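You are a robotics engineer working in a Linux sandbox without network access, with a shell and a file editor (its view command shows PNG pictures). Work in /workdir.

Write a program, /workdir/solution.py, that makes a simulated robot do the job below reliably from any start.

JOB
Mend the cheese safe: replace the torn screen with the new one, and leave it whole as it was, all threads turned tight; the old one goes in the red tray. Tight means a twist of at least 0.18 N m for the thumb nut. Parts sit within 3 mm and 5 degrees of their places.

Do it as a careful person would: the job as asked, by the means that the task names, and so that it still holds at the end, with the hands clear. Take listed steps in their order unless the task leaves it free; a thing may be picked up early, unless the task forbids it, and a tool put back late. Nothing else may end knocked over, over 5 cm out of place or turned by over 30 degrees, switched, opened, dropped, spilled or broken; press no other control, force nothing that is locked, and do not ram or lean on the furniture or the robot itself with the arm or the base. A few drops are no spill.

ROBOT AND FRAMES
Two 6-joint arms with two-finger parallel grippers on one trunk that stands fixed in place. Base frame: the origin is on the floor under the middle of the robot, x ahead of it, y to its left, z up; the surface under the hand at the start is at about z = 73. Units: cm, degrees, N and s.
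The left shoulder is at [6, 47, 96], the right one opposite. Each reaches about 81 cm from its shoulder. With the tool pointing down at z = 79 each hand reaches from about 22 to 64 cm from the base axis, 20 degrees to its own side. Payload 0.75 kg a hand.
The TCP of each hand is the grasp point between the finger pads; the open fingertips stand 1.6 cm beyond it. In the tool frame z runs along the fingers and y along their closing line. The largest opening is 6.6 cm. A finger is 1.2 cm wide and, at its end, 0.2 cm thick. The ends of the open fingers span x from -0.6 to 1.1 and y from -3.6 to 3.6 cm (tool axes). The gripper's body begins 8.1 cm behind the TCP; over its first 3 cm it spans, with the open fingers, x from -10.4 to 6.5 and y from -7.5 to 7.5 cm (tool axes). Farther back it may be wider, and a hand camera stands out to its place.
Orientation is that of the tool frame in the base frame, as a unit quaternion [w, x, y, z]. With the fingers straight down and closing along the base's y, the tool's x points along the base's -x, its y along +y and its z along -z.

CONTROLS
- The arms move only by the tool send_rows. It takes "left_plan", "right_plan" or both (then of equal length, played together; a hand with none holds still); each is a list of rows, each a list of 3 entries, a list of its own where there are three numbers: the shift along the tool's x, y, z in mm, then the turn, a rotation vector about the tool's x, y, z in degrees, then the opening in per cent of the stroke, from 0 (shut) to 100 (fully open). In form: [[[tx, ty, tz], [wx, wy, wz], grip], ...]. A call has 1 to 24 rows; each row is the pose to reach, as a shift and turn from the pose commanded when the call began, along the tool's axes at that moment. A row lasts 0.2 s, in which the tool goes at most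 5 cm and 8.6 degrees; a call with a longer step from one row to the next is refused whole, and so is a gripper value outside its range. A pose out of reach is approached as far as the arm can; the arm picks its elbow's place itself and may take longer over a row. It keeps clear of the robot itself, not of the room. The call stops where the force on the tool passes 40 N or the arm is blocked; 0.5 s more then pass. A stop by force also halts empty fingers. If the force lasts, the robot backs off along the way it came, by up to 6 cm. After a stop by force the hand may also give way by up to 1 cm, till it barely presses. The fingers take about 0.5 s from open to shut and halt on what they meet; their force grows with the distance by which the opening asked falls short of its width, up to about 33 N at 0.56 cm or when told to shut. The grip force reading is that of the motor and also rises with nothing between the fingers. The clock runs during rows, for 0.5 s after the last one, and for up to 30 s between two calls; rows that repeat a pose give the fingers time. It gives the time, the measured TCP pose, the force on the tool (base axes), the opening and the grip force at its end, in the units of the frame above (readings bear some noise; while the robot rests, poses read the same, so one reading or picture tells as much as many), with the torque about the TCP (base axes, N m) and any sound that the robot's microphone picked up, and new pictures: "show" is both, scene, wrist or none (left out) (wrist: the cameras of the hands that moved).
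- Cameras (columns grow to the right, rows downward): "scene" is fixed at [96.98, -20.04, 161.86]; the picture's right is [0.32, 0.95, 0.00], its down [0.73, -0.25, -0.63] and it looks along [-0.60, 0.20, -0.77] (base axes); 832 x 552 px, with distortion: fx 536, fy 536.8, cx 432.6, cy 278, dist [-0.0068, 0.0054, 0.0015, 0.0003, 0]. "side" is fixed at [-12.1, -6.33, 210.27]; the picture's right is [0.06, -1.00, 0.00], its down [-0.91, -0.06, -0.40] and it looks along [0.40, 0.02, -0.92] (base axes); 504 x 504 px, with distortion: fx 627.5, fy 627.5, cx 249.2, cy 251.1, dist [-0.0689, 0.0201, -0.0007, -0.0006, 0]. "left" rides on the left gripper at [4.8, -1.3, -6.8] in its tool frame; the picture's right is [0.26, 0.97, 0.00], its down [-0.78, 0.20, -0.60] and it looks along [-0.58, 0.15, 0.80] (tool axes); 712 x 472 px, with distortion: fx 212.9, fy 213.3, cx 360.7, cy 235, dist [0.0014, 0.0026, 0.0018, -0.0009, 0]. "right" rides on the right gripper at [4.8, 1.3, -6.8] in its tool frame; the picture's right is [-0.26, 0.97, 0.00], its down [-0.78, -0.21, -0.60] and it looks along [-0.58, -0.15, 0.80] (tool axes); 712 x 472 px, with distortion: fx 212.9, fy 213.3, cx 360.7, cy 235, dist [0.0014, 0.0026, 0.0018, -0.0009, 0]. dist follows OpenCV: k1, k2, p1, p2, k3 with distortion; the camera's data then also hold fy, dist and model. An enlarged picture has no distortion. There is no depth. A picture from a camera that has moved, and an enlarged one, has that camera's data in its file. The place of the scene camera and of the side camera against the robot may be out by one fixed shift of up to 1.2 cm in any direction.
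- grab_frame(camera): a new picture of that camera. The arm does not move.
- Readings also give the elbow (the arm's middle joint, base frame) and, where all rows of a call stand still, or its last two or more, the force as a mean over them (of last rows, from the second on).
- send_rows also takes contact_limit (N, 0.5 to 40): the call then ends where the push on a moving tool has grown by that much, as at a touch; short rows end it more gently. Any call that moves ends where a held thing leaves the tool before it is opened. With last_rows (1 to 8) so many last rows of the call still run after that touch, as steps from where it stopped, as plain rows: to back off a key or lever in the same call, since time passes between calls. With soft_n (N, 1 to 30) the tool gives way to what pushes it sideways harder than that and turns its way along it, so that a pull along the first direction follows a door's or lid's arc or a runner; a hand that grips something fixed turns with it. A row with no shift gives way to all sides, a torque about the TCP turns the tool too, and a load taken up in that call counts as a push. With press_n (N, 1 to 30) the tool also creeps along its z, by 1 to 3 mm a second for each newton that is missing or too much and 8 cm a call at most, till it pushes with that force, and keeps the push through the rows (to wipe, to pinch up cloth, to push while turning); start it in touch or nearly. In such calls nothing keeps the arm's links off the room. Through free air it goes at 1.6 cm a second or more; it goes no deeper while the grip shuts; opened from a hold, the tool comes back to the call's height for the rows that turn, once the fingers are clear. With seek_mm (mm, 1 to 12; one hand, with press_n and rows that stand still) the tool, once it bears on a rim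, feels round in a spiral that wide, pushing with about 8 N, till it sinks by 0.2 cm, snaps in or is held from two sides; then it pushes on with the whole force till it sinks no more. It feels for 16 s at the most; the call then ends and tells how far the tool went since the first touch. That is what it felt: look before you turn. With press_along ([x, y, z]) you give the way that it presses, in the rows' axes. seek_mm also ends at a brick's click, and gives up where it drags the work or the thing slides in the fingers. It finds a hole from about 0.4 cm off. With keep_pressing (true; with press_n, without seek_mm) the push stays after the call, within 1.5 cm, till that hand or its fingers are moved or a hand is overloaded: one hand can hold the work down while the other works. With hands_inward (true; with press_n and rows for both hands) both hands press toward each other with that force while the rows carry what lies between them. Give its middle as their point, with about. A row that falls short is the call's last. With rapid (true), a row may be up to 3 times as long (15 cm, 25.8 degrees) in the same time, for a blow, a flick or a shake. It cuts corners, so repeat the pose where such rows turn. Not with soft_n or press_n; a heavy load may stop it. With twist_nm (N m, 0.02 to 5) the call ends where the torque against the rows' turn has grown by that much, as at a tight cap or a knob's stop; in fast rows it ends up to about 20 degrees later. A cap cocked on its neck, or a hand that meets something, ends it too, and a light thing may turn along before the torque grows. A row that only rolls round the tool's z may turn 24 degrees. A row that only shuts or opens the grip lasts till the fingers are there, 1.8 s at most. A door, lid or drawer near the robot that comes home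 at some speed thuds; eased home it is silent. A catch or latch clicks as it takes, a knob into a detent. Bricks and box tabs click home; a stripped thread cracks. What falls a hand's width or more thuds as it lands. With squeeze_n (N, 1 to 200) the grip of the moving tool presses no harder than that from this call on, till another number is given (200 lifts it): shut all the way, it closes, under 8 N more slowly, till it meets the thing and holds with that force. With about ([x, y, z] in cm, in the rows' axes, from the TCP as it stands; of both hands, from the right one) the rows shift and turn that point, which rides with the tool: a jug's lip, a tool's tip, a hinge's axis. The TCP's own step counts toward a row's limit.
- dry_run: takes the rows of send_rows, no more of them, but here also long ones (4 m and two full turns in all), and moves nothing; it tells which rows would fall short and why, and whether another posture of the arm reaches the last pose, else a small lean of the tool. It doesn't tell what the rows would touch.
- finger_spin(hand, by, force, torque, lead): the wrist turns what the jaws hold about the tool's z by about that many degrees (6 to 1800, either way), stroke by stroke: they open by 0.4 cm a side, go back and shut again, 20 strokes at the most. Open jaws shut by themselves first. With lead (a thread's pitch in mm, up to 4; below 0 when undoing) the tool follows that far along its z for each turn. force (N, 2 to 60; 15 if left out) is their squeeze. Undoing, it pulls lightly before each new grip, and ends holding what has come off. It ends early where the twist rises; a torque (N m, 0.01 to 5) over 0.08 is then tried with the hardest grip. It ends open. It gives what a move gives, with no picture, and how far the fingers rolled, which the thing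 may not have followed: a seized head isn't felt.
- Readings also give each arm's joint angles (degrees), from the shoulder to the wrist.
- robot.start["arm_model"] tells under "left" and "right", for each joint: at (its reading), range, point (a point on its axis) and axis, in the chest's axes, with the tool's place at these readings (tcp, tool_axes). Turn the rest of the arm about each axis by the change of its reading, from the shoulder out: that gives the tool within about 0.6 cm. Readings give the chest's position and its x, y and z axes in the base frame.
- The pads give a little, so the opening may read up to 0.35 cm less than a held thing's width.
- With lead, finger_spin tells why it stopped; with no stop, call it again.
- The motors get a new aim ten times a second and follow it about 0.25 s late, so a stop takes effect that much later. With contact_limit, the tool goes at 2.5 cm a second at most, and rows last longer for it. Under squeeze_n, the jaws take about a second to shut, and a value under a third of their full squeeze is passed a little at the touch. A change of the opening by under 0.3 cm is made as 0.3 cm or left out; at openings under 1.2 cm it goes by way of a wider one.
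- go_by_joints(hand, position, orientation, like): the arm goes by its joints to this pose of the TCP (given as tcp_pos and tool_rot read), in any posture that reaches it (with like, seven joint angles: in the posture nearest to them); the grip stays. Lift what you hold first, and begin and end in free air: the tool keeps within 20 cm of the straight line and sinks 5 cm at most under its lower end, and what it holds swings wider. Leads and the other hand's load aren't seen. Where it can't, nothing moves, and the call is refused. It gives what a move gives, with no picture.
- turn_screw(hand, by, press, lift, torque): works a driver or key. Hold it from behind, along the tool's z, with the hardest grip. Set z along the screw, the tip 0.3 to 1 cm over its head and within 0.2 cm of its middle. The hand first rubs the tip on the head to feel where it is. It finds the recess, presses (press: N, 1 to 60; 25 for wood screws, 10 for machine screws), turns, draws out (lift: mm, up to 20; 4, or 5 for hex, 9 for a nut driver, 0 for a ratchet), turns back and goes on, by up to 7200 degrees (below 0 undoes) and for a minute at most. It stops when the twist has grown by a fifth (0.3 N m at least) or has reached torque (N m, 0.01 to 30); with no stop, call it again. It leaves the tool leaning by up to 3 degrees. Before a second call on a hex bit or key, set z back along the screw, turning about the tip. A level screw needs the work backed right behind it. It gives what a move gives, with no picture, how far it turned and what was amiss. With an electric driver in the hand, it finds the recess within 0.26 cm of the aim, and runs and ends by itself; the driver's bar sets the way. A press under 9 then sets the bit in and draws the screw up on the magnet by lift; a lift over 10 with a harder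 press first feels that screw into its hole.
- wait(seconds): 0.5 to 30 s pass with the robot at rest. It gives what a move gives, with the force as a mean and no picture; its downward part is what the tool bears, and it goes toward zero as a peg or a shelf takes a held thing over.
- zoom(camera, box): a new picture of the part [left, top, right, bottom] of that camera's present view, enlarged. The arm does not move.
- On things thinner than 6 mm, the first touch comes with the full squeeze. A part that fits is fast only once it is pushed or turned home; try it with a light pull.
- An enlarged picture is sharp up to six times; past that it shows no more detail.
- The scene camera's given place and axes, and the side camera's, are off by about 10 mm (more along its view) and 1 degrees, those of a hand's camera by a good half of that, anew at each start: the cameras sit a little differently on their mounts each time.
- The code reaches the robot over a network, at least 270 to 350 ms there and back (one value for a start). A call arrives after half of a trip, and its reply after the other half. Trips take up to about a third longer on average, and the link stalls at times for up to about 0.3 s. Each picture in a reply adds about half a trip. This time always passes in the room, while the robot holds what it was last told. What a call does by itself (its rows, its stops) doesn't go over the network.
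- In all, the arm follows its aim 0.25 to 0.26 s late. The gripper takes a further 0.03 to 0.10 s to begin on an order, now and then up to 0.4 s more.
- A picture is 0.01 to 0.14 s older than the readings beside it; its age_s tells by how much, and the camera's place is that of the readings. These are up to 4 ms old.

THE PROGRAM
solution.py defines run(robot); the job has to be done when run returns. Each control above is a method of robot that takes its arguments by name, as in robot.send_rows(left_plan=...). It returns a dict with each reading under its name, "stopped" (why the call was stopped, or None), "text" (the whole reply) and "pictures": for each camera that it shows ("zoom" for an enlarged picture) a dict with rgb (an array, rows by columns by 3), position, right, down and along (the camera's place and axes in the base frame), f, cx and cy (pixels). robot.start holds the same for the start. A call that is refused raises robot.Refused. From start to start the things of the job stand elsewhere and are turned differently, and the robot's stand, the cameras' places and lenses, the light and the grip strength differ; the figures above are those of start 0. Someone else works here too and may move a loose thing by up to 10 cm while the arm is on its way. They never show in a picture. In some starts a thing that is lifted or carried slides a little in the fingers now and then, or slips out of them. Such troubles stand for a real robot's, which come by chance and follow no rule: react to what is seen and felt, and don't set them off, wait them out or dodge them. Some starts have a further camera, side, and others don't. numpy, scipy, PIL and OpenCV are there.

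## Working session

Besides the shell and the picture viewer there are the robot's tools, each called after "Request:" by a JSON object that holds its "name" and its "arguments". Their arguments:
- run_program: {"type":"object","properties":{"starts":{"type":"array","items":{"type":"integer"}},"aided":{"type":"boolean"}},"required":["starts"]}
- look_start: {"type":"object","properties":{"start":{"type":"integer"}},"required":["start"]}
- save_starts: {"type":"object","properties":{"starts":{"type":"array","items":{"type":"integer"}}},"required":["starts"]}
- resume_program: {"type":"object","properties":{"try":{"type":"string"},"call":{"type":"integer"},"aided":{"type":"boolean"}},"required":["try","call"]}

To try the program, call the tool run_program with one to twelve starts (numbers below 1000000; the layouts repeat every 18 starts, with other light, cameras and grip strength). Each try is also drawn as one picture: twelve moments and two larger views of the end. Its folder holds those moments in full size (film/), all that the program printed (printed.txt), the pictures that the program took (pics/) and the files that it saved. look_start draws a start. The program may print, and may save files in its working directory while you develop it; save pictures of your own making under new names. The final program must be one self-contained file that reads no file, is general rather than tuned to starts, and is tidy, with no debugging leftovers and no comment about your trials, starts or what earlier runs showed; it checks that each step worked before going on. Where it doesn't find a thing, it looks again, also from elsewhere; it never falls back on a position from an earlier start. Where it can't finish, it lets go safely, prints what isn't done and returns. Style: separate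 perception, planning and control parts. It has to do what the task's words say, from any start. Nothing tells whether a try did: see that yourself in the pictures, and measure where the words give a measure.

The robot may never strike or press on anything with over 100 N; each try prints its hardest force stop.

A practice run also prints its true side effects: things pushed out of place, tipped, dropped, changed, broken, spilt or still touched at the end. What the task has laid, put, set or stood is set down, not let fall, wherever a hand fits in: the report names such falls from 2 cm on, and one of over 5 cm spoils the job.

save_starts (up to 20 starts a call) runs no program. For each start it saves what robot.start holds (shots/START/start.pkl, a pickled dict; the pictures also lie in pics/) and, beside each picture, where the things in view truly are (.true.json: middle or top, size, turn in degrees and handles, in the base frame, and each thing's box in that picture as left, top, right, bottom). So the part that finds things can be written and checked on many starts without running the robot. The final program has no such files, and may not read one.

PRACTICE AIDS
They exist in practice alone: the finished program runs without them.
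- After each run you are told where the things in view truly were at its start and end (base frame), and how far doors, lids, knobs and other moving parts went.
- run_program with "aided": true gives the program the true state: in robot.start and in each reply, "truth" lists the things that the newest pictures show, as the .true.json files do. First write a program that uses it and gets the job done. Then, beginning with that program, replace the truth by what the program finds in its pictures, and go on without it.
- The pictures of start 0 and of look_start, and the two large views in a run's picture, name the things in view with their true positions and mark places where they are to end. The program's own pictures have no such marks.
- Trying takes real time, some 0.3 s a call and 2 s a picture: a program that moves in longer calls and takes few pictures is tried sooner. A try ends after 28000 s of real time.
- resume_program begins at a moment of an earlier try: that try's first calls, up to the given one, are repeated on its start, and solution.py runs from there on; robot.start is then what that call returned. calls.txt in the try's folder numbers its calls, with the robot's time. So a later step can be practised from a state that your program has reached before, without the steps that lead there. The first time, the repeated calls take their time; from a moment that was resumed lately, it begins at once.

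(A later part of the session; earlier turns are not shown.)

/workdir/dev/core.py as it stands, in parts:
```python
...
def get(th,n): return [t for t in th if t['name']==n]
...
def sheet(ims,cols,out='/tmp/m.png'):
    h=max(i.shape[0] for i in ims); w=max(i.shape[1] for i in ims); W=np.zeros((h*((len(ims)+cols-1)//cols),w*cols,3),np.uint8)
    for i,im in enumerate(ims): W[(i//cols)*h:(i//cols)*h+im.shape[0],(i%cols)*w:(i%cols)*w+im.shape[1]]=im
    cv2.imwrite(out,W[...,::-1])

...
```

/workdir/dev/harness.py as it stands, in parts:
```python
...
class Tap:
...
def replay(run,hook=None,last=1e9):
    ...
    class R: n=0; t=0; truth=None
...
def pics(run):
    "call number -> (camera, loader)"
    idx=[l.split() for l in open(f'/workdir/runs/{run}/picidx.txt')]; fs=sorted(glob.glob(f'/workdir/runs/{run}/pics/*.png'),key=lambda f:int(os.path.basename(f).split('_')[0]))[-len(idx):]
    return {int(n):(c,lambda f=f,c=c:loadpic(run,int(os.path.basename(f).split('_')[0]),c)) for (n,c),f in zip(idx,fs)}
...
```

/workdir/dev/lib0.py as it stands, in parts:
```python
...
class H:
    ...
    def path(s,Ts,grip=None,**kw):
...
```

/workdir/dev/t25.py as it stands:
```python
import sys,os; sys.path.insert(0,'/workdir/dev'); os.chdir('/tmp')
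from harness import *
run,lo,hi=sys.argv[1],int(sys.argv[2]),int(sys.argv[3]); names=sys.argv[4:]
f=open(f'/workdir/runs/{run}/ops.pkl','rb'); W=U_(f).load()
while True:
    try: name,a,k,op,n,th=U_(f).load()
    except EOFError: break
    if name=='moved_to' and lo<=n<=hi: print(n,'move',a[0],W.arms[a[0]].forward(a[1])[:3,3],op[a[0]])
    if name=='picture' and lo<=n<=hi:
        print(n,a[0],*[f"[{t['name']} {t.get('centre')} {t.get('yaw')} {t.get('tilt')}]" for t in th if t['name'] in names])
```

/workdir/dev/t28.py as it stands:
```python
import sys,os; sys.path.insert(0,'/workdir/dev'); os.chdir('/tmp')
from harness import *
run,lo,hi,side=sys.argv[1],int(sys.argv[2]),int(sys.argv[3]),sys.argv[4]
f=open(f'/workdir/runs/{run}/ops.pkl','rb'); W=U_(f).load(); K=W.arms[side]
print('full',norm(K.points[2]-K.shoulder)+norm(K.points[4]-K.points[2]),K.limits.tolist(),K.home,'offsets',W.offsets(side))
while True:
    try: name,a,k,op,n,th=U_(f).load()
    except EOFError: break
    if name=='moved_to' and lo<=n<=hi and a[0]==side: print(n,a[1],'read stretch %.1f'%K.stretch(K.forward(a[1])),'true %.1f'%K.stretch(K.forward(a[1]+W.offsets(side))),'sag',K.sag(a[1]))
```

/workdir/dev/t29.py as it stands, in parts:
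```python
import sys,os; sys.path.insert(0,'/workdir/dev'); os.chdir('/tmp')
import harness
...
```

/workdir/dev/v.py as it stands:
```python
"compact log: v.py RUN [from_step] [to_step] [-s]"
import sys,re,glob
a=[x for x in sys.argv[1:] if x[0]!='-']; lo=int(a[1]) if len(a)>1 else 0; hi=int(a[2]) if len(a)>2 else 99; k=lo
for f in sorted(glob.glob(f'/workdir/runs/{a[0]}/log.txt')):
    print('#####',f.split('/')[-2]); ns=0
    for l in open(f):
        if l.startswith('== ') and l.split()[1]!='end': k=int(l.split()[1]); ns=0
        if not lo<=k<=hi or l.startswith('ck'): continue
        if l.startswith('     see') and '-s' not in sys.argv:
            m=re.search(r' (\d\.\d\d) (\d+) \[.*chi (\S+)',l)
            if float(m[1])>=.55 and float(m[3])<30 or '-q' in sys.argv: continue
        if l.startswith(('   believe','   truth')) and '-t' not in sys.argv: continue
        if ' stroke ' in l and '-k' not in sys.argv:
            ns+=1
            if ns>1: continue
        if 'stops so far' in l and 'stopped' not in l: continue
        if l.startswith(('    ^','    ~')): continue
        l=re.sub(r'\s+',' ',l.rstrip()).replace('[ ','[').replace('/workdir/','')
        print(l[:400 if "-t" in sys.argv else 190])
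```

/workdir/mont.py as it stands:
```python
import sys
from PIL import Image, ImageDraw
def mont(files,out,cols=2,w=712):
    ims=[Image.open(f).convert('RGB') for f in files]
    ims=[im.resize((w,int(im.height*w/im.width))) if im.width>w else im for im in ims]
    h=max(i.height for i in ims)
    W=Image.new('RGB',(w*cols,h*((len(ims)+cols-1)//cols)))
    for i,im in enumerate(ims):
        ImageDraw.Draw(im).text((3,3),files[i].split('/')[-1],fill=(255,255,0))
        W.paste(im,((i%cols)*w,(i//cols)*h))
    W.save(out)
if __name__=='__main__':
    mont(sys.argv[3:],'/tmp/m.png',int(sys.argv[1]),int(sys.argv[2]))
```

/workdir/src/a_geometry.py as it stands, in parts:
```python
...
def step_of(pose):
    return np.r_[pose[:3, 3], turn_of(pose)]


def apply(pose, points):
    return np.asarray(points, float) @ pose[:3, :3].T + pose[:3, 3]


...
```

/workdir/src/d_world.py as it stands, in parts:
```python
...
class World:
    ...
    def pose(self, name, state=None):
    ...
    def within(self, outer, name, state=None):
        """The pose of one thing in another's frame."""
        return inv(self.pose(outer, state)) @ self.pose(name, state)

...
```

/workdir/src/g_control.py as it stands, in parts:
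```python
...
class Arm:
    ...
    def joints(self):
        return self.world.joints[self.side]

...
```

```bash
cd /workdir; grep "felt\|ends" runs/028_start10/log.txt | sed 's/  */ /g;s/\[ /[/' | cut -c1-120 | head -24; python dev/v.py 028_start10 7 7 -q | grep -v "felt" | cut -c1-170 | grep -v "^ File\|^ ~\|^ return\|^ self" | tail -32 | cut -c1-150; python mont.py 2 700 runs/028_start8/dbg_029{5,6,8,9}_*.jpg
```

```text
n278 t573.0 felt new screen 0 False 0.6 [0.07 0.08 -0.01 0.09 0.03 -0.04]
n280 t573.0 ends [-0.15 0.49 0.59 -0.11 0.45 1.67] visionerr [-0.05 0.03 -0.04]
n281 t580.0 felt new screen 0 False 0.3 [0. -0.02 -0.01 -0.07 -0.06 -0.01]
n283 t580.0 ends [-0.21 0.45 -0.08 -0.27 0.4 1.04] visionerr [-0.05 0. -0.09]
n284 t587.0 felt new screen 0 False -0.1 [0. 0.04 0.04 0.05 -0.01 0.02]
n286 t587.0 ends [-0.16 0.49 -0.04 -0.11 0.45 1.05] visionerr [-0.01 0.05 -0.07]
n287 t594.0 felt new screen 0 False -0.35 [0. 0.01 0.07 -0.06 -0.03 0.07]
n289 t594.0 ends [-0.09 0.5 -0.33 -0.18 0.45 0.83] visionerr [-0. 0.01 -0.02]
n290 t601.0 felt new screen 0 False 0.6 [-0.07 -0.11 -0.04 -0.01 -0.15 -0.06]
n292 t601.0 ends [-0.29 0.31 0.59 -0.25 0.27 1.63] visionerr [-0.04 0.04 -0.06]
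n293 t608.1 felt new screen 0 False 0.3 [0.09 0.14 -0. 0.13 0.09 0.05]
n295 t608.1 ends [-0.08 0.56 0.3 -0.06 0.51 1.47] visionerr [-0.01 0.02 0.01]
n296 t615.1 felt new screen 0 False -0.1 [0.03 0.07 -0.03 0.03 0.03 -0.03]
n298 t615.1 ends [-0.09 0.53 -0.13 -0.11 0.49 1. ] visionerr [-0.02 0.02 -0.04]
n299 t622.1 felt new screen 0 False -0.35 [-0.15 -0.07 -0.01 -0.15 -0.11 -0.02]
n301 t622.1 ends [-0.08 0.31 -0.35 -0.13 0.27 0.69] visionerr [0. 0.03 -0. ]
n302 t629.1 felt new screen 0 True 0.3 [0.07 -0.16 -0.01 0.03 -0.18 -0.04]
n304 t629.1 ends [-0.07 0.02 -0.57 -0.11 -0.01 0.32] visionerr [-0.06 -0.01 0.01]
n305 t636.2 felt new screen 0 True -0.1 [0.12 -0.02 0.05 0.14 -0.03 0.06]
n307 t636.2 ends [-0.09 0.19 -0.55 -0.08 0.18 -0.05] visionerr [-0.05 0.01 -0.05]
n308 t643.2 felt new screen 0 True -0.35 [0.03 -0.01 0.15 0.07 -0.01 0.14]
n310 t643.2 ends [-0.05 0.34 -0.55 -0.03 0.33 -0.07] visionerr [-0.04 -0.08 -0.07]
n311 t650.3 felt new screen 0 True -0.55 [0.07 -0.18 0.27 0.1 -0.18 0.22]
n313 t650.3 ends [-0.09 0.08 -0.21 -0.09 0.08 -0.16] visionerr [-0.11 -0.18 0.16]
n467 t977.2 SETBACK Trouble('the new screen would not go into its place')
n480 t995.3 SETBACK Moved('the safe is not where it was')
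n493 t1022.2 found safe [42.03 6.19 72.91 0. 0. -35.77]
n509 t1048.0 ends [0.5 -1.3 1.5 1.28 -1.37 0.42] visionerr [-1.57 -3.82 4.17]
n512 t1056.6 ends [-0.09 0.34 0.48 -0.01 0.3 1.51] visionerr [-1.67 -4.46 3.53]
n515 t1063.6 ends [-0.03 0.46 -0.21 0.01 0.41 0.87] visionerr [-1.78 -4.42 3.46]
n518 t1070.6 ends [0.12 -0.07 0.12 0.09 -0.07 0.4 ] visionerr [-2. -4.46 3.41]
n521 t1079.1 ends [-0.05 0.54 -0.55 -0.09 0.48 0.66] visionerr [-1.99 -4.7 3.08]
n524 t1087.5 ends [-0.12 0.41 0.6 -0.13 0.35 1.87] visionerr [-2.04 -4.58 3.16]
n527 t1094.5 ends [-0.16 -0.07 0.41 -0.16 -0.09 1. ] visionerr [-2.19 -4.75 3.05]
n530 t1103.1 ends [-0.26 0.87 -0.36 -0.31 0.78 1.14] visionerr [-2.24 -4.85 2.7 ]
n533 t1111.6 ends [-0.26 0.43 0.37 -0.16 0.38 1.6 ] visionerr [-2.17 -4.72 2.81]
n536 t1118.5 ends [-0.14 0.57 0.48 -0.23 0.52 1.59] visionerr [-2.06 -4.56 2.97]
n539 t1125.5 ends [-0.09 0.42 -0.08 -0.06 0.37 1.09] visionerr [-2.07 -4.56 2.93]
n542 t1132.4 ends [-0.1 0.55 -0.21 -0.09 0.49 1.05] visionerr [-2.02 -4.49 3.04]
n545 t1139.5 ends [-0.29 0.11 -0.26 -0.3 0.1 0.25] visionerr [-2.11 -4.52 3.04]
n548 t1148.1 ends [-0.12 -0.18 1.71 -0.1 -0.23 0.56] visionerr [-1.9 -4.23 3.56]
n551 t1156.6 ends [-0.01 -0.08 0.68 -0.1 -0.08 0.37] visionerr [-2.13 -4.57 3.17]
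n554 t1165.2 ends [-0.2 0.15 1. -0.22 0.12 0.08] visionerr [-1.92 -4.31 3.38]
n557 t1173.7 ends [-0.01 -0.18 0.77 -0.06 -0.24 -0.51] visionerr [-1.9 -4.34 3.45]
n560 t1180.7 ends [-0.26 0.15 0.42 -0.17 0.12 -0.51] visionerr [-2.05 -4.28 3.39]
n563 t1187.7 ends [-0.07 0.22 0.04 -0.13 0.21 -0.63] visionerr [-1.97 -4.4 3.25]
n566 t1194.6 ends [-0.03 0.39 -0.46 -0.11 0.39 -0.45] visionerr [-2.05 -4.41 2.89]
n569 t1200.1 pushed 9.33 [-0.34 0.18 9.44 -0.32 0.12 -0.19] [2.3 -1.6 5. ]
n572 t1204.1 pushed 6.12 [-0.61 0.16 6.32 0.56 1.43 -0.01] [0.4 -0.9 4.2]
 !! call 573 send_rows {'stopped': 'stopped in row 9 (left hand): the held thing left the tool; the commanded pose is now the measured one'}
n573 t1208.5 SETBACK Stopped('the left arm stopped in row 9 (left hand): the held thing left the tool; the commanded pose is now the measured one')
Traceback (most recent call last):
core.Stopped: the left arm stopped in row 9 (left hand): the held thing left the tool; the commanded pose is now the measured one
```

View /tmp/m.png

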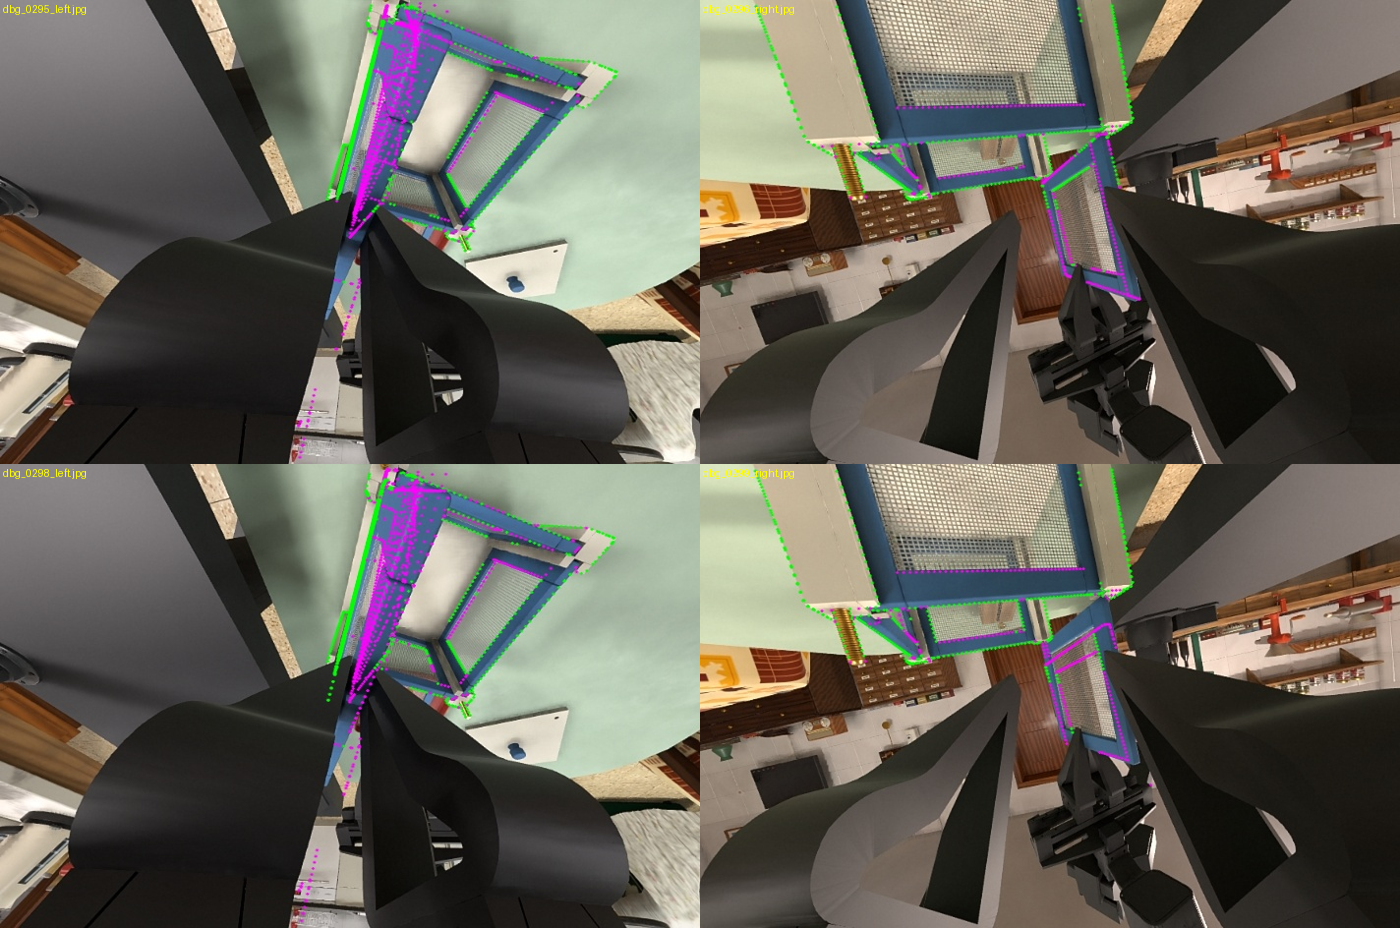

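```bash
cd /workdir; cat > dev/t30.py <<'E'
import sys,os; sys.path.insert(0,'/workdir/dev'); os.chdir('/tmp')
import harness
from harness import *
harness.SAVE[0]=False
run,lo,hi,name,side=sys.argv[1],int(sys.argv[2]),int(sys.argv[3]),sys.argv[4],sys.argv[5]
def hook(W,R,op,a,r):
    if R.n>=lo and name in W.things:
        t=[x for x in R.truth or [] if x['name']==name]
        print(R.n,op,[x for x in a if isinstance(x,str)],W.joints[side],'hand',step_of(W.within('safe',side))[:3],'thing',step_of(W.within('safe',name))[:3],'safe',W.pose('safe')[:2,3], (f'{r.share:.2f} {r.count}' if isinstance(r,Sighting) else ''), t[0]['centre'] if t and op=='picture' else '')
W=replay(run,hook,last=hi)
E
python dev/t30.py 028_start10 281 289 "new screen" left | cut -c1-190
```

```text
281 moved_to ['left'] [ 52.75  23.71  64.08  -4.82  94.98 -73.1 ] hand [-7.4  -0.53 29.21] thing [-7.43  0.21 16.04] safe [41.86  6.22]  
282 picture ['left'] [ 52.6   23.31  64.72  -4.83  94.93 -73.23] hand [-7.58 -0.32 29.22] thing [-7.66  0.43 16.05] safe [41.86  6.22]  [35.3, 10.9, 95.1]
282 track_held ['new screen'] [ 52.6   23.31  64.72  -4.83  94.93 -73.23] hand [-7.58 -0.32 29.21] thing [-7.68  0.42 15.98] safe [41.86  6.21] 0.85 201 
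282 observe ['safe'] [ 52.6   23.31  64.72  -4.83  94.93 -73.23] hand [-7.59 -0.35 29.22] thing [-7.69  0.39 15.98] safe [41.87  6.22] 0.69 406 
283 picture ['right'] [ 52.6   23.31  64.72  -4.83  94.93 -73.23] hand [-7.59 -0.35 29.22] thing [-7.69  0.39 15.98] safe [41.87  6.22]  [35.3, 10.9, 95.2]
283 loosen ['safe'] [ 52.6   23.31  64.72  -4.83  94.93 -73.23] hand [-7.59 -0.35 29.22] thing [-7.69  0.39 15.98] safe [41.87  6.22]  
283 observe ['safe'] [ 52.6   23.31  64.72  -4.83  94.93 -73.23] hand [-7.57 -0.35 29.22] thing [-7.67  0.39 15.98] safe [41.86  6.24] 0.71 353 
283 observe ['new screen'] [ 52.6   23.31  64.72  -4.83  94.93 -73.23] hand [-7.55 -0.35 29.2 ] thing [-7.64  0.43 15.68] safe [41.85  6.25] 0.85 123 
284 moved_to ['left'] [ 52.76  22.82  65.49  -4.92  93.78 -73.5 ] hand [-7.49 -0.47 29.2 ] thing [-7.37  0.26 15.68] safe [41.85  6.25]  
285 picture ['left'] [ 52.65  22.39  66.16  -4.96  93.6  -73.58] hand [-7.65 -0.3  29.21] thing [-7.55  0.44 15.69] safe [41.85  6.25]  [35.3, 10.9, 95.2]
285 track_held ['new screen'] [ 52.65  22.39  66.16  -4.96  93.6  -73.58] hand [-7.65 -0.3  29.22] thing [-7.54  0.4  15.83] safe [41.85  6.25] 0.86 203 
285 observe ['safe'] [ 52.65  22.39  66.16  -4.96  93.6  -73.58] hand [-7.67 -0.27 29.22] thing [-7.57  0.43 15.84] safe [41.85  6.24] 0.73 388 
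286 picture ['right'] [ 52.65  22.39  66.16  -4.96  93.6  -73.58] hand [-7.67 -0.27 29.22] thing [-7.57  0.43 15.84] safe [41.85  6.24]  [35.3, 10.9, 95.2]
286 loosen ['safe'] [ 52.65  22.39  66.16  -4.96  93.6  -73.58] hand [-7.67 -0.27 29.22] thing [-7.57  0.43 15.84] safe [41.85  6.24]  
286 observe ['safe'] [ 52.65  22.39  66.16  -4.96  93.6  -73.58] hand [-7.66 -0.27 29.22] thing [-7.56  0.43 15.84] safe [41.84  6.24] 0.69 361 
286 observe ['new screen'] [ 52.65  22.39  66.16  -4.96  93.6  -73.58] hand [-7.65 -0.27 29.21] thing [-7.53  0.47 15.7 ] safe [41.83  6.25] 0.88 143 
287 moved_to ['left'] [ 52.77  23.58  64.73  -4.82  94.46 -73.  ] hand [-7.4  -0.51 28.98] thing [-7.43  0.24 15.47] safe [41.83  6.25]  
288 picture ['left'] [ 52.61  23.14  65.42  -4.86  94.29 -73.16] hand [-7.56 -0.3  28.99] thing [-7.61  0.46 15.49] safe [41.83  6.25]  [35.3, 10.9, 94.9]
288 track_held ['new screen'] [ 52.61  23.14  65.42  -4.86  94.29 -73.16] hand [-7.56 -0.3  29.  ] thing [-7.52  0.49 15.6 ] safe [41.83  6.25] 0.86 201 
288 observe ['safe'] [ 52.61  23.14  65.42  -4.86  94.29 -73.16] hand [-7.6  -0.33 28.99] thing [-7.56  0.45 15.59] safe [41.84  6.24] 0.71 367 
289 picture ['right'] [ 52.61  23.14  65.42  -4.86  94.29 -73.16] hand [-7.6  -0.33 28.99] thing [-7.56  0.45 15.59] safe [41.84  6.24]  [35.3, 10.9, 94.9]
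289 loosen ['safe'] [ 52.61  23.14  65.42  -4.86  94.29 -73.16] hand [-7.6  -0.33 28.99] thing [-7.56  0.45 15.59] safe [41.84  6.24]  
289 observe ['safe'] [ 52.61  23.14  65.42  -4.86  94.29 -73.16] hand [-7.6  -0.34 28.99] thing [-7.56  0.44 15.59] safe [41.85  6.25] 0.69 362 
289 observe ['new screen'] [ 52.61  23.14  65.42  -4.86  94.29 -73.16] hand [-7.58 -0.33 28.98] thing [-7.54  0.48 15.45] safe [41.83  6.25] 0.86 140 
```

```bash
cd /workdir; python dev/v.py 028_start7 2 4 -q | grep -v "felt" | cut -c1-170; python dev/t25.py 028_start7 208 232 "thumb nut" | cut -c1-140 | head -20; grep -l "left the tool\|lost what" runs/*/log.txt; grep -H "left the tool" runs/0[012]*/log.txt | grep -v SETB| grep -v 028_ | cut -c1-120
```

```text
##### 028_start7
== 2 take off the first nut n66 t124.0 real 154
n66 t124.0 plan right 42 -1.27 94.73
n83 t160.9 stroke first nut 0.01 [0.07 0.05 0. ] -0.03 [-20.9 -13.6 -0.5] 2.45
n162 t380.3 grasp first nut right 2.42 32.2
n168 t391.6 park first nut [50. -45. 72.89]
== 3 take off the second nut n177 t408.3 real 974
n177 t408.3 plan left 0 -60.86 95.14
n192 t437.3 stroke second nut -0.01 [0.07 -0.1 0. ] -0.13 [4.2 -4. 3.5] 2.45
n238 t544.3 grasp second nut left 2.48 32.8
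n244 t557.2 park second nut [36. 29. 72.87]
== 4 take off the roof n252 t571.9 real 1408
n252 t571.9 take roof left -49.45 6
n261 t587.1 grasp roof left 2.69 32.4
n266 t593.9 park roof [50. 55. 72.86]
208 move left [33.06  7.19 91.22] 2.42
209 move left [32.92  7.41 91.18] 4.03
209 left [thumb nut [33.2, 7.6, 90.3] 140.0 0] [thumb nut [50.3, -45.1, 73.8] 56.0 0]
210 move left [33.01  7.12 91.24] 4.03
211 move left [33.04  7.13 91.24] 2.42
212 move left [32.95  7.35 91.16] 4.03
212 left [thumb nut [33.2, 7.6, 90.3] -65.0 0] [thumb nut [50.3, -45.1, 73.8] 56.0 0]
213 move left [32.96  7.24 91.21] 4.03
214 move left [32.98  7.3  91.22] 2.48
215 move left [32.88  7.41 91.25] 3.99
215 left [thumb nut [33.2, 7.6, 90.3] 91.0 0] [thumb nut [50.3, -45.1, 73.8] 56.0 0]
216 move left [32.97  7.2  91.32] 3.99
217 move left [33.05  7.24 91.29] 2.48
218 move left [32.83  7.55 91.15] 3.99
218 left [thumb nut [33.2, 7.6, 90.4] -114.0 0] [thumb nut [50.3, -45.1, 73.8] 56.0 0]
219 move left [33.04  7.31 91.43] 3.99
220 move left [32.98  7.41 91.49] 3.99
221 move left [33.08  7.27 91.48] 2.45
222 move left [32.95  7.37 91.23] 3.95
222 left [thumb nut [33.2, 7.6, 90.4] 43.0 0] [thumb nut [50.3, -45.1, 73.8] 56.0 0]
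runs/013_start8/log.txt
runs/021_start10/log.txt
runs/023_start2/log.txt
runs/027_start7/log.txt
runs/028_start10/log.txt
runs/028_start14/log.txt
runs/028_start17/log.txt
runs/028_start6/log.txt
runs/013_start8/log.txt:  !! call 192 send_rows {'stopped': 'stopped in row 7 (right hand): the held thing left the tool
runs/013_start8/log.txt:core.Stopped: the right arm stopped in row 7 (right hand): the held thing left the tool; the com
runs/021_start10/log.txt:  !! call 424 send_rows {'stopped': 'stopped in row 5 (left hand): the held thing left the tool
runs/021_start10/log.txt:core.Stopped: the left arm stopped in row 5 (left hand): the held thing left the tool; the comm
runs/023_start2/log.txt:  !! call 532 send_rows {'stopped': 'stopped in row 8 (right hand): the held thing left the tool
```

```bash
cd /workdir; python dev/v.py 028_start17 5 6 -q | cut -c1-170; python dev/t25.py 028_start17 240 330 "torn screen" "red tray" | grep -v move | cut -c1-140 | sed -n 8,30p; grep -n "== 7" runs/028_start17/log.txt
```

```text
##### 028_start17
== 5 pull out the torn screen n244 t575.7 real 1277
n248 t584.9 tear 0 [3.75 4.23]
n257 t602.4 grasp torn screen left 0.59 33.1
== 6 lay the torn screen in the tray n260 t608.0 real 1319
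n270 t624.6 grasp torn screen right 0.59 33.2
258 left [torn screen [34.3, 2.1, 81.7] -83.0 0] [red tray [48.0, -38.8, 74.2] 128.0 0]
260 left [torn screen [34.1, 2.4, 95.6] -83.0 0] [red tray [48.0, -38.8, 74.2] 128.0 0]
262 left [torn screen [35.6, -0.1, 105.2] -90.0 45] [red tray [48.0, -38.8, 74.2] 128.0 0]
265 right [torn screen [35.5, 0.0, 105.3] -90.0 45]
267 right [torn screen [35.5, 0.0, 105.3] -90.0 45]
269 right [torn screen [35.5, 0.0, 105.3] -90.0 45]
271 right [torn screen [35.4, 0.0, 105.3] -90.0 45]
275 right [torn screen [35.4, 0.1, 105.3] -89.0 45]
278 right [torn screen [52.9, -35.3, 83.9] -159.0 82] [red tray [48.0, -38.8, 74.2] 128.0 0]
284 right [torn screen [52.2, -36.4, 75.2] -141.0 90] [red tray [47.4, -39.3, 74.2] 129.0 0]
288 left [torn screen [52.2, -36.4, 75.2] -141.0 90] [red tray [47.4, -39.3, 74.2] 129.0 0]
290 left [torn screen [52.2, -36.4, 75.2] -141.0 90] [red tray [47.4, -39.3, 74.2] 129.0 0]
292 left [torn screen [52.2, -36.4, 75.2] -141.0 90] [red tray [47.4, -39.3, 74.2] 129.0 0]
297 left [torn screen [52.2, -36.4, 75.2] -141.0 90] [red tray [47.4, -39.3, 74.2] 129.0 0]
302 left [torn screen [52.2, -36.4, 75.2] -141.0 90] [red tray [47.4, -39.3, 74.2] 129.0 0]
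304 right [torn screen [52.2, -36.4, 75.2] -141.0 90]
305 left [torn screen [52.2, -36.4, 75.2] -141.0 90]
308 right [torn screen [52.2, -36.4, 75.2] -141.0 90] [red tray [47.4, -39.3, 74.2] 129.0 0]
309 left [torn screen [52.2, -36.4, 75.2] -141.0 90] [red tray [47.4, -39.3, 74.2] 129.0 0]
310 left [torn screen [52.2, -36.4, 75.2] -141.0 90] [red tray [47.4, -39.3, 74.2] 129.0 0]
311 right [torn screen [52.2, -36.4, 75.2] -141.0 90] [red tray [47.4, -39.3, 74.2] 129.0 0]
313 left [torn screen [52.2, -36.4, 75.2] -141.0 90] [red tray [47.4, -39.3, 74.2] 129.0 0]
314 right [torn screen [52.2, -36.4, 75.2] -141.0 90] [red tray [47.4, -39.3, 74.2] 129.0 0]
237:== 7 put in the new screen n285 t661.3 real 1398
```

```bash
cd /workdir; python dev/v.py 028_start17 2 4 -q | grep -v "felt" | cut -c1-170; python dev/t25.py 028_start17 210 236 "thumb nut" "safe roof" | cut -c1-150 | head -12;  python dev/t25.py 028_start17 275 284 | grep move; python dev/t28.py 028_start17 272 284 right | cut -c1-90; ls runs/028_start17/dbg_027* runs/028_start17/dbg_028*; python - <<'E'
import sys; sys.path.insert(0,'/workdir/dev'); import os; os.chdir('/tmp')
from harness import *
P=pics('028_start17')
sheet([cv2.imread(f'/workdir/runs/028_start17/dbg_0{n}_right.jpg')[...,::-1] for n in (275,278)]+[P[284][1]()['rgb']]+[cv2.resize(cv2.imread(sorted(glob.glob('/workdir/runs/028_start17/film/*'))[7])[...,::-1],(712,472))],2)
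E
```

```text
##### 028_start17
== 2 take off the first nut n68 t127.8 real 153
n68 t127.8 plan right 36 -13.57 106.43
n82 t161.7 stroke first nut -0.01 [-0.02 0.02 0. ] -0.0 [-18.5 -12.7 -0.2] 2.45
n139 t351.5 grasp first nut right 2.42 32.8
n144 t362.4 park first nut [42. -21. 73.07]
== 3 take off the second nut n153 t378.4 real 842
n153 t378.4 plan left 0 -204.35 95.65
n169 t414.5 stroke second nut 0.03 [-0.15 -0.11 -0. ] -0.14 [-2.7 2.4 -9.8] 2.48
n193 t491.2 grasp second nut left 2.45 32.8
n198 t502.0 park second nut [60. 33. 72.97]
== 4 take off the roof n206 t516.8 real 1183
n206 t516.8 take roof left -50.82 6
n214 t530.4 grasp roof left 2.69 32.5
 !! call 216 send_rows {'stopped': 'stopped in row 8 (left hand): the held thing left the tool; the commanded pose is now the measured one'}
n216 t533.9 SETBACK Stopped('the left arm stopped in row 8 (left hand): the held thing left the tool; the commanded pose is now the measured one')
n222 t542.8 take roof left -25.75 6
n231 t556.0 grasp roof left 2.69 32.8
n236 t562.5 park roof [44. 29. 72.97]
210 move left [41.65  2.95 94.53] 4.55
211 left [safe roof [41.7, 3.0, 90.2] -82.0 0] [thumb nut [60.1, 32.8, 73.8] -161.0 0] [thumb nut [41.9, -21.2, 73.8] -9.0 0]
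212 move left [41.71  2.78 91.95] 4.55
213 left [safe roof [41.7, 3.0, 90.2] -82.0 0] [thumb nut [60.1, 32.8, 73.8] -161.0 0] [thumb nut [41.9, -21.2, 73.8] -9.0 0]
214 move left [41.75  2.79 91.85] 4.55
215 left [safe roof [41.7, 3.0, 90.2] -82.0 0] [thumb nut [60.1, 32.8, 73.8] -161.0 0] [thumb nut [41.9, -21.2, 73.8] -9.0 0]
216 move left [41.56  2.97 94.59] 2.69
217 move left [41.56  2.96 94.6 ] 0.0
218 move right [ 28.03 -37.67 110.44] 0.0
219 move left [ 38.96   6.33 108.17] 0.0
220 left [safe roof [41.5, 3.1, 90.2] -83.0 0] [thumb nut [60.1, 32.8, 73.8] -161.0 0] [thumb nut [41.9, -21.2, 73.8] -9.0 0]
221 move left [ 37.34   3.9  108.76] 0.0
276 move right [ 47.07 -34.78  99.57] 0.59
277 move right [ 49.49 -36.91  89.98] 0.59
279 move right [ 49.18 -36.64  85.85] 0.59
280 move right [ 49.51 -36.68  85.23] 0.59
281 move right [ 49.14 -36.66  84.62] 0.63
282 move right [ 41.95 -42.16  80.54] 4.03
283 move right [ 41.18 -42.76  82.33] 4.03
full 60.581732264705636 [[-175.0, 175.0], [-104.0, 70.0], [2.0, 178.0], [-175.0, 175.0], [
276 [  9.43   0.2  106.85  20.12  50.87  30.1 ] read stretch 40.7 true 40.7 sag [-0.    0.
277 [  6.88  10.66 113.41  25.69  33.79  37.7 ] read stretch 38.1 true 38.1 sag [-0.    0.
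279 [  7.31  15.14 116.6   32.    26.9   30.6 ] read stretch 36.7 true 36.7 sag [-0.    0.
280 [  7.02  16.3  116.61  34.81  25.66  27.9 ] read stretch 36.7 true 36.7 sag [-0.    0.
281 [  7.01  16.9  116.86  34.91  25.98  27.2 ] read stretch 36.6 true 36.6 sag [-0.    0.
282 [ -2.74  14.1  134.15  62.21  21.81 -10.8 ] read stretch 28.9 true 28.9 sag [-0.    0.
283 [ -4.17   9.92 135.16  55.51  24.4   -5.2 ] read stretch 28.5 true 28.5 sag [-0.    0.
runs/028_start17/dbg_0271_right.jpg
runs/028_start17/dbg_0275_right.jpg
runs/028_start17/dbg_0278_right.jpg
runs/028_start17/dbg_0288_left.jpg
```

View /tmp/m.png

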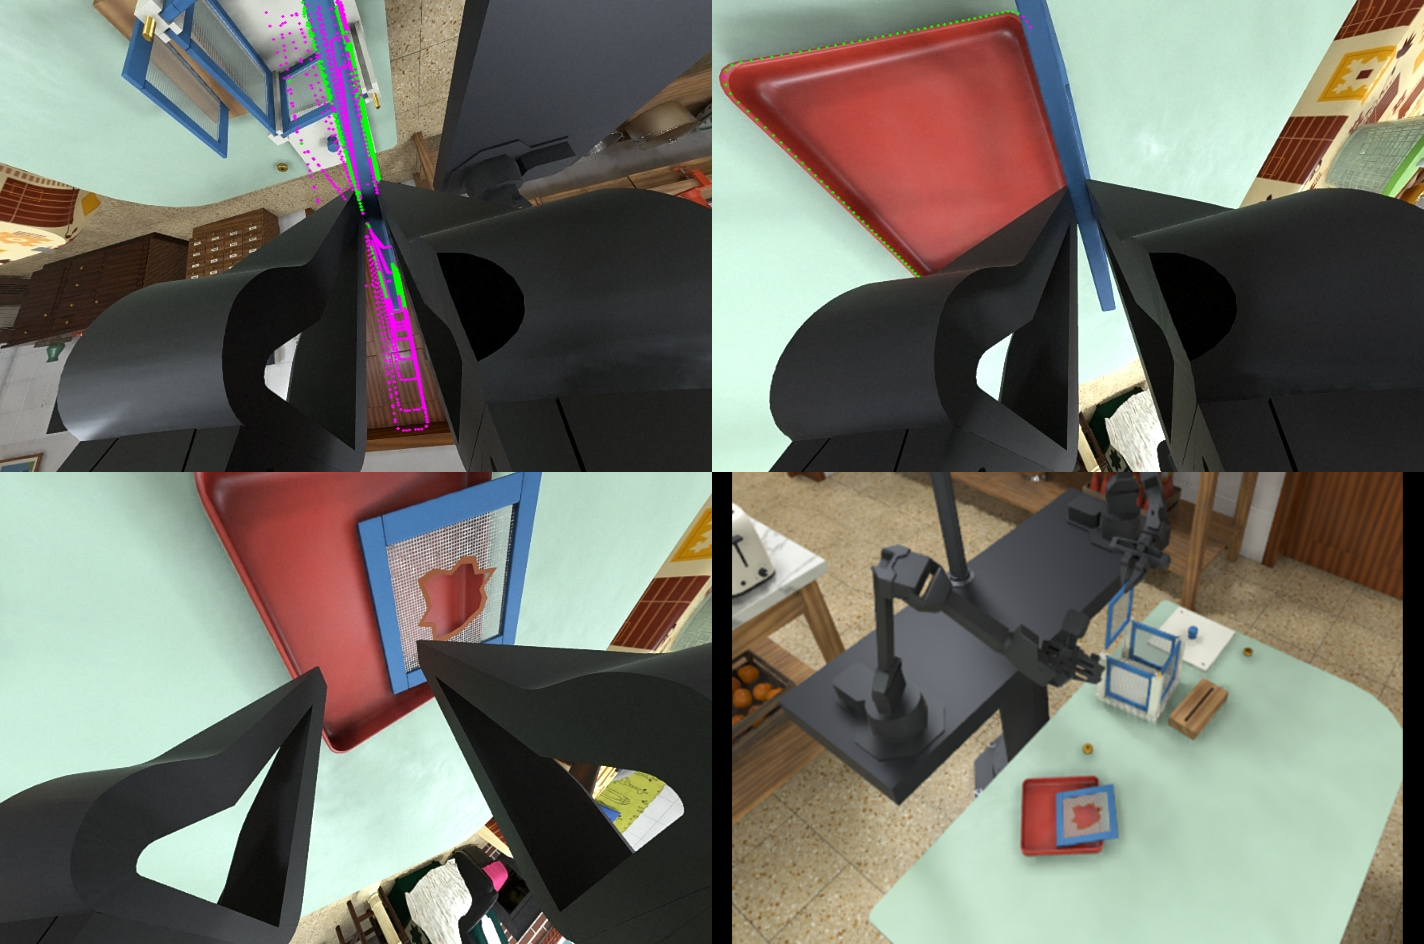

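```bash
cd /workdir; cat > dev/t31.py <<'E'
import sys,os; sys.path.insert(0,'/workdir/dev'); os.chdir('/tmp')
import harness
from harness import *
harness.SAVE[0]=False
run=sys.argv[1]
def hook(W,R,op,a,r):
    if op in('track_held','observe') and a[1] in W.things and W.things[a[1]].parent in OTHER:
        n=a[1]; side=W.things[n].parent; p=W.within(side,n); q=inv(p)
        pad=apply(q,PADS[:3,3]); y=q[:3,1]
        tn={'roof':'safe roof'}.get(n,n if 'screen' in n else 'thumb nut'); mid={'roof':2}.get(n,6.45 if 'screen' in n else .8)
        t=[x for x in R.truth or [] if x['name']==tn]
        e=min((apply(inv(W.pose(side)),x['centre'])-apply(p,(0,0,mid)) for x in t),key=norm) if t else None
        out.append((n,R.n,op,pad,np.degrees(np.arcsin(y)),e,r.share if r else 0))
out=[]
W=replay(run,hook,last=int(sys.argv[2]))
for n,k,op,pad,y,e,sh in out:
    if len(sys.argv)<4 or n in sys.argv[3:]: print(n,k,op[:3],'pad',pad,'y',y,'true-bel(tool)',e,round(sh,2))
E
python dev/t31.py 028_start17 300 "torn screen" roof "first nut" | cut -c1-160;  python dev/t31.py 028_start8 300 "new screen" | cut -c1-160
```

```text
first nut 140 obs pad [0.04 0.03 0.71] y [-36.73  53.27   0.1 ] true-bel(tool) [ 0.34 -0.04 -0.21] 0.86
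first nut 147 tra pad [0.11 0.07 0.91] y [-36.73  53.27   0.1 ] true-bel(tool) [ 0.13 -0.39 -0.08] 0.89
first nut 149 tra pad [0.1  0.07 0.93] y [-36.73  53.27   0.1 ] true-bel(tool) [ 0.2  -0.39 -0.07] 0.94
roof 215 obs pad [-0.17  0.21  2.61] y [58.76 31.23  0.24] true-bel(tool) [ 0.12 -0.2  -0.01] 0.91
roof 232 obs pad [-0.2   0.13  2.92] y [33.22 56.78 -0.14] true-bel(tool) [ 0.26 -0.14 -0.03] 0.87
roof 235 tra pad [-0.22  0.13  2.94] y [33.28 56.72  0.09] true-bel(tool) [ 0.27 -0.11 -0.1 ] 0.9
roof 238 tra pad [-0.24  0.09  2.95] y [33.26 56.74  0.23] true-bel(tool) [-0.   -0.15 -0.05] 0.91
roof 240 tra pad [-0.25  0.07  2.96] y [33.29 56.71  0.32] true-bel(tool) [ 0.03 -0.15 -0.09] 0.92
torn screen 258 obs pad [-0.01  0.15 11.47] y [89.33  0.67 -0.05] true-bel(tool) [-0.24 -0.23 -0.07] 0.79
torn screen 260 tra pad [-0.01  0.1  11.48] y [89.41  0.55 -0.2 ] true-bel(tool) [-0.21 -0.3  -0.01] 0.78
torn screen 262 tra pad [-0.01  0.12 11.45] y [89.69  0.23 -0.2 ] true-bel(tool) [-0.32 -0.22  0.12] 0.7
torn screen 265 obs pad [-0.01  0.19 11.46] y [89.55  0.45  0.03] true-bel(tool) [-0.09 -0.29 -0.01] 0.86
torn screen 267 obs pad [ 0.01  0.35 11.52] y [88.56 -0.34  1.39] true-bel(tool) [ 0.86 -0.15  0.06] 0.55
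torn screen 269 obs pad [ 0.01  0.33 11.47] y [88.41 -0.42  1.53] true-bel(tool) [ 0.79 -0.14  0.1 ] 0.52
torn screen 271 obs pad [ 0.11 -5.51  6.28] y [-88.81  -1.06  -0.53] true-bel(tool) [-0.01  0.23  0.87] 0.67
torn screen 275 tra pad [-0.01 -6.5   4.99] y [-88.39   0.01  -1.61] true-bel(tool) [ 0.79  0.28 -0.19] 0.66
new screen 265 obs pad [ 0.04  1.12 11.3 ] y [89.61  0.28  0.27] true-bel(tool) [-0.18  0.43  0.09] 0.62
new screen 269 tra pad [ 0.07  1.07 11.16] y [89.75  0.13 -0.22] true-bel(tool) [-0.01  0.2   0.24] 0.7
new screen 272 tra pad [ 0.08  1.07 11.12] y [89.72  0.1  -0.26] true-bel(tool) [-0.03  0.2   0.33] 0.7
new screen 272 obs pad [ 0.05  1.07 11.28] y [89.86  0.1  -0.1 ] true-bel(tool) [-0.15  0.15  0.22] 0.79
new screen 276 tra pad [ 0.06  1.07 11.17] y [89.88 -0.06 -0.11] true-bel(tool) [-0.15  0.16  0.33] 0.72
new screen 276 obs pad [ 0.03  1.07 11.34] y [89.94 -0.03  0.05] true-bel(tool) [-0.19  0.16  0.18] 0.88
new screen 277 tra pad [ 0.06  1.07 11.19] y [89.89 -0.07 -0.09] true-bel(tool) [-0.17  0.19  0.32] 0.74
new screen 278 obs pad [ 0.03  1.07 11.35] y [89.91 -0.06  0.07] true-bel(tool) [-0.2   0.16  0.16] 0.87
new screen 280 tra pad [ 0.06  1.07 11.19] y [89.89 -0.08 -0.08] true-bel(tool) [-0.06  0.14  0.28] 0.72
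new screen 281 obs pad [ 0.02  1.06 11.38] y [89.89 -0.05  0.1 ] true-bel(tool) [-0.12  0.14  0.1 ] 0.91
new screen 283 tra pad [ 0.05  1.08 11.21] y [89.86 -0.1  -0.09] true-bel(tool) [-0.04  0.17  0.29] 0.74
new screen 284 obs pad [ 0.01  1.08 11.4 ] y [89.82 -0.16  0.08] true-bel(tool) [-0.11  0.17  0.11] 0.81
new screen 286 tra pad [ 0.6   1.12 11.37] y [87.04 -0.03 -2.96] true-bel(tool) [-0.14  0.48 -0.04] 0.84
new screen 287 obs pad [ 0.6   1.12 11.37] y [87.04 -0.03 -2.96] true-bel(tool) [-0.19  0.54  0.01] 0
new screen 289 tra pad [ 0.61  1.12 11.37] y [87.18 -0.11 -2.82] true-bel(tool) [-0.03  0.44  0.09] 0.84
new screen 290 obs pad [ 0.61  1.12 11.37] y [87.18 -0.11 -2.82] true-bel(tool) [-0.11  0.49  0.01] 0
new screen 292 tra pad [ 0.6   1.13 11.37] y [87.04 -0.03 -2.96] true-bel(tool) [-0.14  0.44  0.05] 0.84
new screen 293 obs pad [ 0.6   1.13 11.37] y [87.04 -0.03 -2.96] true-bel(tool) [-0.17  0.48  0.07] 0
new screen 295 tra pad [ 0.57  1.17 11.36] y [86.95 -0.21 -3.04] true-bel(tool) [-0.12  0.44 -0.02] 0.74
new screen 296 obs pad [ 0.57  1.17 11.36] y [86.95 -0.21 -3.04] true-bel(tool) [-0.15  0.48  0.03] 0
new screen 298 tra pad [0.56 1.16 8.91] y [86.99 -0.2  -3.  ] true-bel(tool) [0.26 0.53 2.48] 0.89
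new screen 299 obs pad [0.56 1.16 8.91] y [86.99 -0.2  -3.  ] true-bel(tool) [0.22 0.56 2.48] 0
```

```bash
cd /workdir; python dev/t25.py 028_start0 570 609 "thumb nut" "cheese safe" | grep -v move | cut -c1-110; python dev/t25.py 028_start0 530 545 | grep "move right"; python dev/t28.py 028_start0 581 603 left | cut -c1-50 | tr '\n' ' '; echo; python dev/t25.py 028_start15 505 530 "thumb nut" "cheese safe" | grep -v move | cut -c1-110;  python dev/t25.py 028_start12 505 520 "thumb nut" "cheese safe" | grep -v move | cut -c1-140
```

```text
573 left [cheese safe [45.6, 12.7, 81.8] -86.0 0] [thumb nut [37.4, 19.9, 90.1] 157.0 0] [thumb nut [70.7, 48.
578 left [cheese safe [45.7, 12.7, 81.8] -86.0 0] [thumb nut [37.4, 20.0, 90.0] -142.0 0] [thumb nut [70.7, 48
583 left [cheese safe [45.7, 12.8, 81.8] -87.0 0] [thumb nut [37.6, 20.1, 90.0] 141.0 0] [thumb nut [70.7, 48.
594 left [cheese safe [45.8, 12.9, 81.8] -87.0 0] [thumb nut [37.7, 20.3, 90.0] 130.0 0] [thumb nut [70.7, 48.
604 left [cheese safe [45.8, 12.9, 81.8] -88.0 0] [thumb nut [37.7, 20.4, 90.0] 127.0 0] [thumb nut [70.7, 48.
532 move right [ 27.37 -36.79 110.  ] 3.98
533 move right [49.93  4.78 95.15] 0.0
535 move right [49.92  4.69 92.02] 0.0
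536 move right [49.98  4.88 91.17] 0.0
full 60.58180655538177 [[-175.0, 175.0], [-104.0,  581 [43.1  16.11 98.12 -4.2  66.41 44.9 ] read str 582 [43.1  16.12 98.09 -4.3  66.28 45.5 ] read str 583 [ 42.56  16.71  97.21  -4.72  65.1  149.3 ] re 584 [ 42.53  16.36  97.63  -4.23  65.44 149.  ] re 585 [ 42.53  16.31  97.72  -4.29  65.41 149.  ] re 586 [ 42.45  16.28  97.46  -4.52  65.55 144.6 ] re 587 [ 42.28  16.68  97.15  -4.41  65.94 139.2 ] re 588 [ 42.38  16.55  97.33  -4.31  65.54 134.5 ] re 589 [ 42.4   16.5   97.38  -4.3   65.49 129.5 ] re 590 [ 42.42  16.5   97.39  -4.29  65.49 124.6 ] re 591 [ 42.41  16.49  97.42  -4.19  65.52 119.6 ] re 592 [ 42.55  16.46  97.45  -4.22  65.45 114.2 ] re 593 [ 42.6   16.45  97.45  -4.5   65.45 114.2 ] re 594 [ 42.58  16.4   97.43  -4.31  65.42 148.8 ] re 595 [ 42.34  16.01  97.81  -4.53  65.1  148.9 ] re 596 [ 42.31  16.02  97.8   -4.59  65.19 148.8 ] re 597 [ 42.02  16.41  97.23  -4.09  65.82 144.  ] re 598 [ 42.14  16.42  97.21  -4.13  65.7  138.9 ] re 599 [ 42.33  16.39  97.21  -4.09  65.51 133.7 ] re 600 [ 42.42  16.39  97.25  -3.99  65.44 129.  ] re 601 [ 42.53  16.41  97.24  -3.99  65.32 124.1 ] re 602 [ 42.59  16.42  97.22  -3.8   65.3  119.1 ] re 603 [ 42.25  16.61  97.44  -4.42  65.12 118.6 ] re 
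507 right [cheese safe [43.2, 1.1, 81.8] -119.0 0] [thumb nut [40.1, 11.7, 90.0] 96.0 0] [thumb nut [46.5, -8.
508 right [cheese safe [43.2, 1.1, 81.8] -119.0 0] [thumb nut [40.1, 11.7, 90.0] 96.0 0] [thumb nut [46.5, -8.
510 right [cheese safe [43.2, 1.1, 81.8] -119.0 0] [thumb nut [40.1, 11.7, 90.0] 96.0 0] [thumb nut [46.8, -8.
512 right [cheese safe [43.2, 1.1, 81.8] -119.0 0] [thumb nut [40.1, 11.7, 90.0] 96.0 0] [thumb nut [46.6, -9.
514 right [cheese safe [43.2, 1.1, 81.8] -119.0 0] [thumb nut [40.1, 11.7, 90.0] 96.0 0] [thumb nut [46.5, -9.
516 right [cheese safe [43.2, 1.1, 81.8] -119.0 0] [thumb nut [40.1, 11.7, 90.0] 96.0 0] [thumb nut [46.4, -9.
520 right [cheese safe [43.2, 1.1, 81.8] -119.0 0] [thumb nut [40.1, 11.7, 90.0] 96.0 0] [thumb nut [46.3, -9.
522 right [cheese safe [43.2, 1.1, 81.8] -119.0 0] [thumb nut [40.1, 11.7, 90.0] 96.0 0] [thumb nut [46.3, -9.
524 right [cheese safe [43.2, 1.1, 81.8] -119.0 0] [thumb nut [40.1, 11.7, 90.0] 96.0 0] [thumb nut [46.3, -9.
529 left [cheese safe [43.2, 1.1, 81.8] -119.0 0] [thumb nut [40.1, 11.7, 90.0] 96.0 0] [thumb nut [46.3, -9.4
505 left [cheese safe [32.8, 12.2, 81.8] -41.0 0] [thumb nut [21.8, 11.4, 90.0] 142.0 0] [thumb nut [50.0, 41.1, 73.8] -118.0 0]
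515 left [cheese safe [32.7, 12.2, 81.8] -41.0 0] [thumb nut [21.8, 11.4, 90.0] 133.0 0] [thumb nut [50.0, 41.1, 73.8] -118.0 0]
520 left [cheese safe [32.7, 12.2, 81.8] -41.0 0] [thumb nut [21.8, 11.4, 90.0] 132.0 0] [thumb nut [50.0, 41.1, 73.8] -118.0 0]
```

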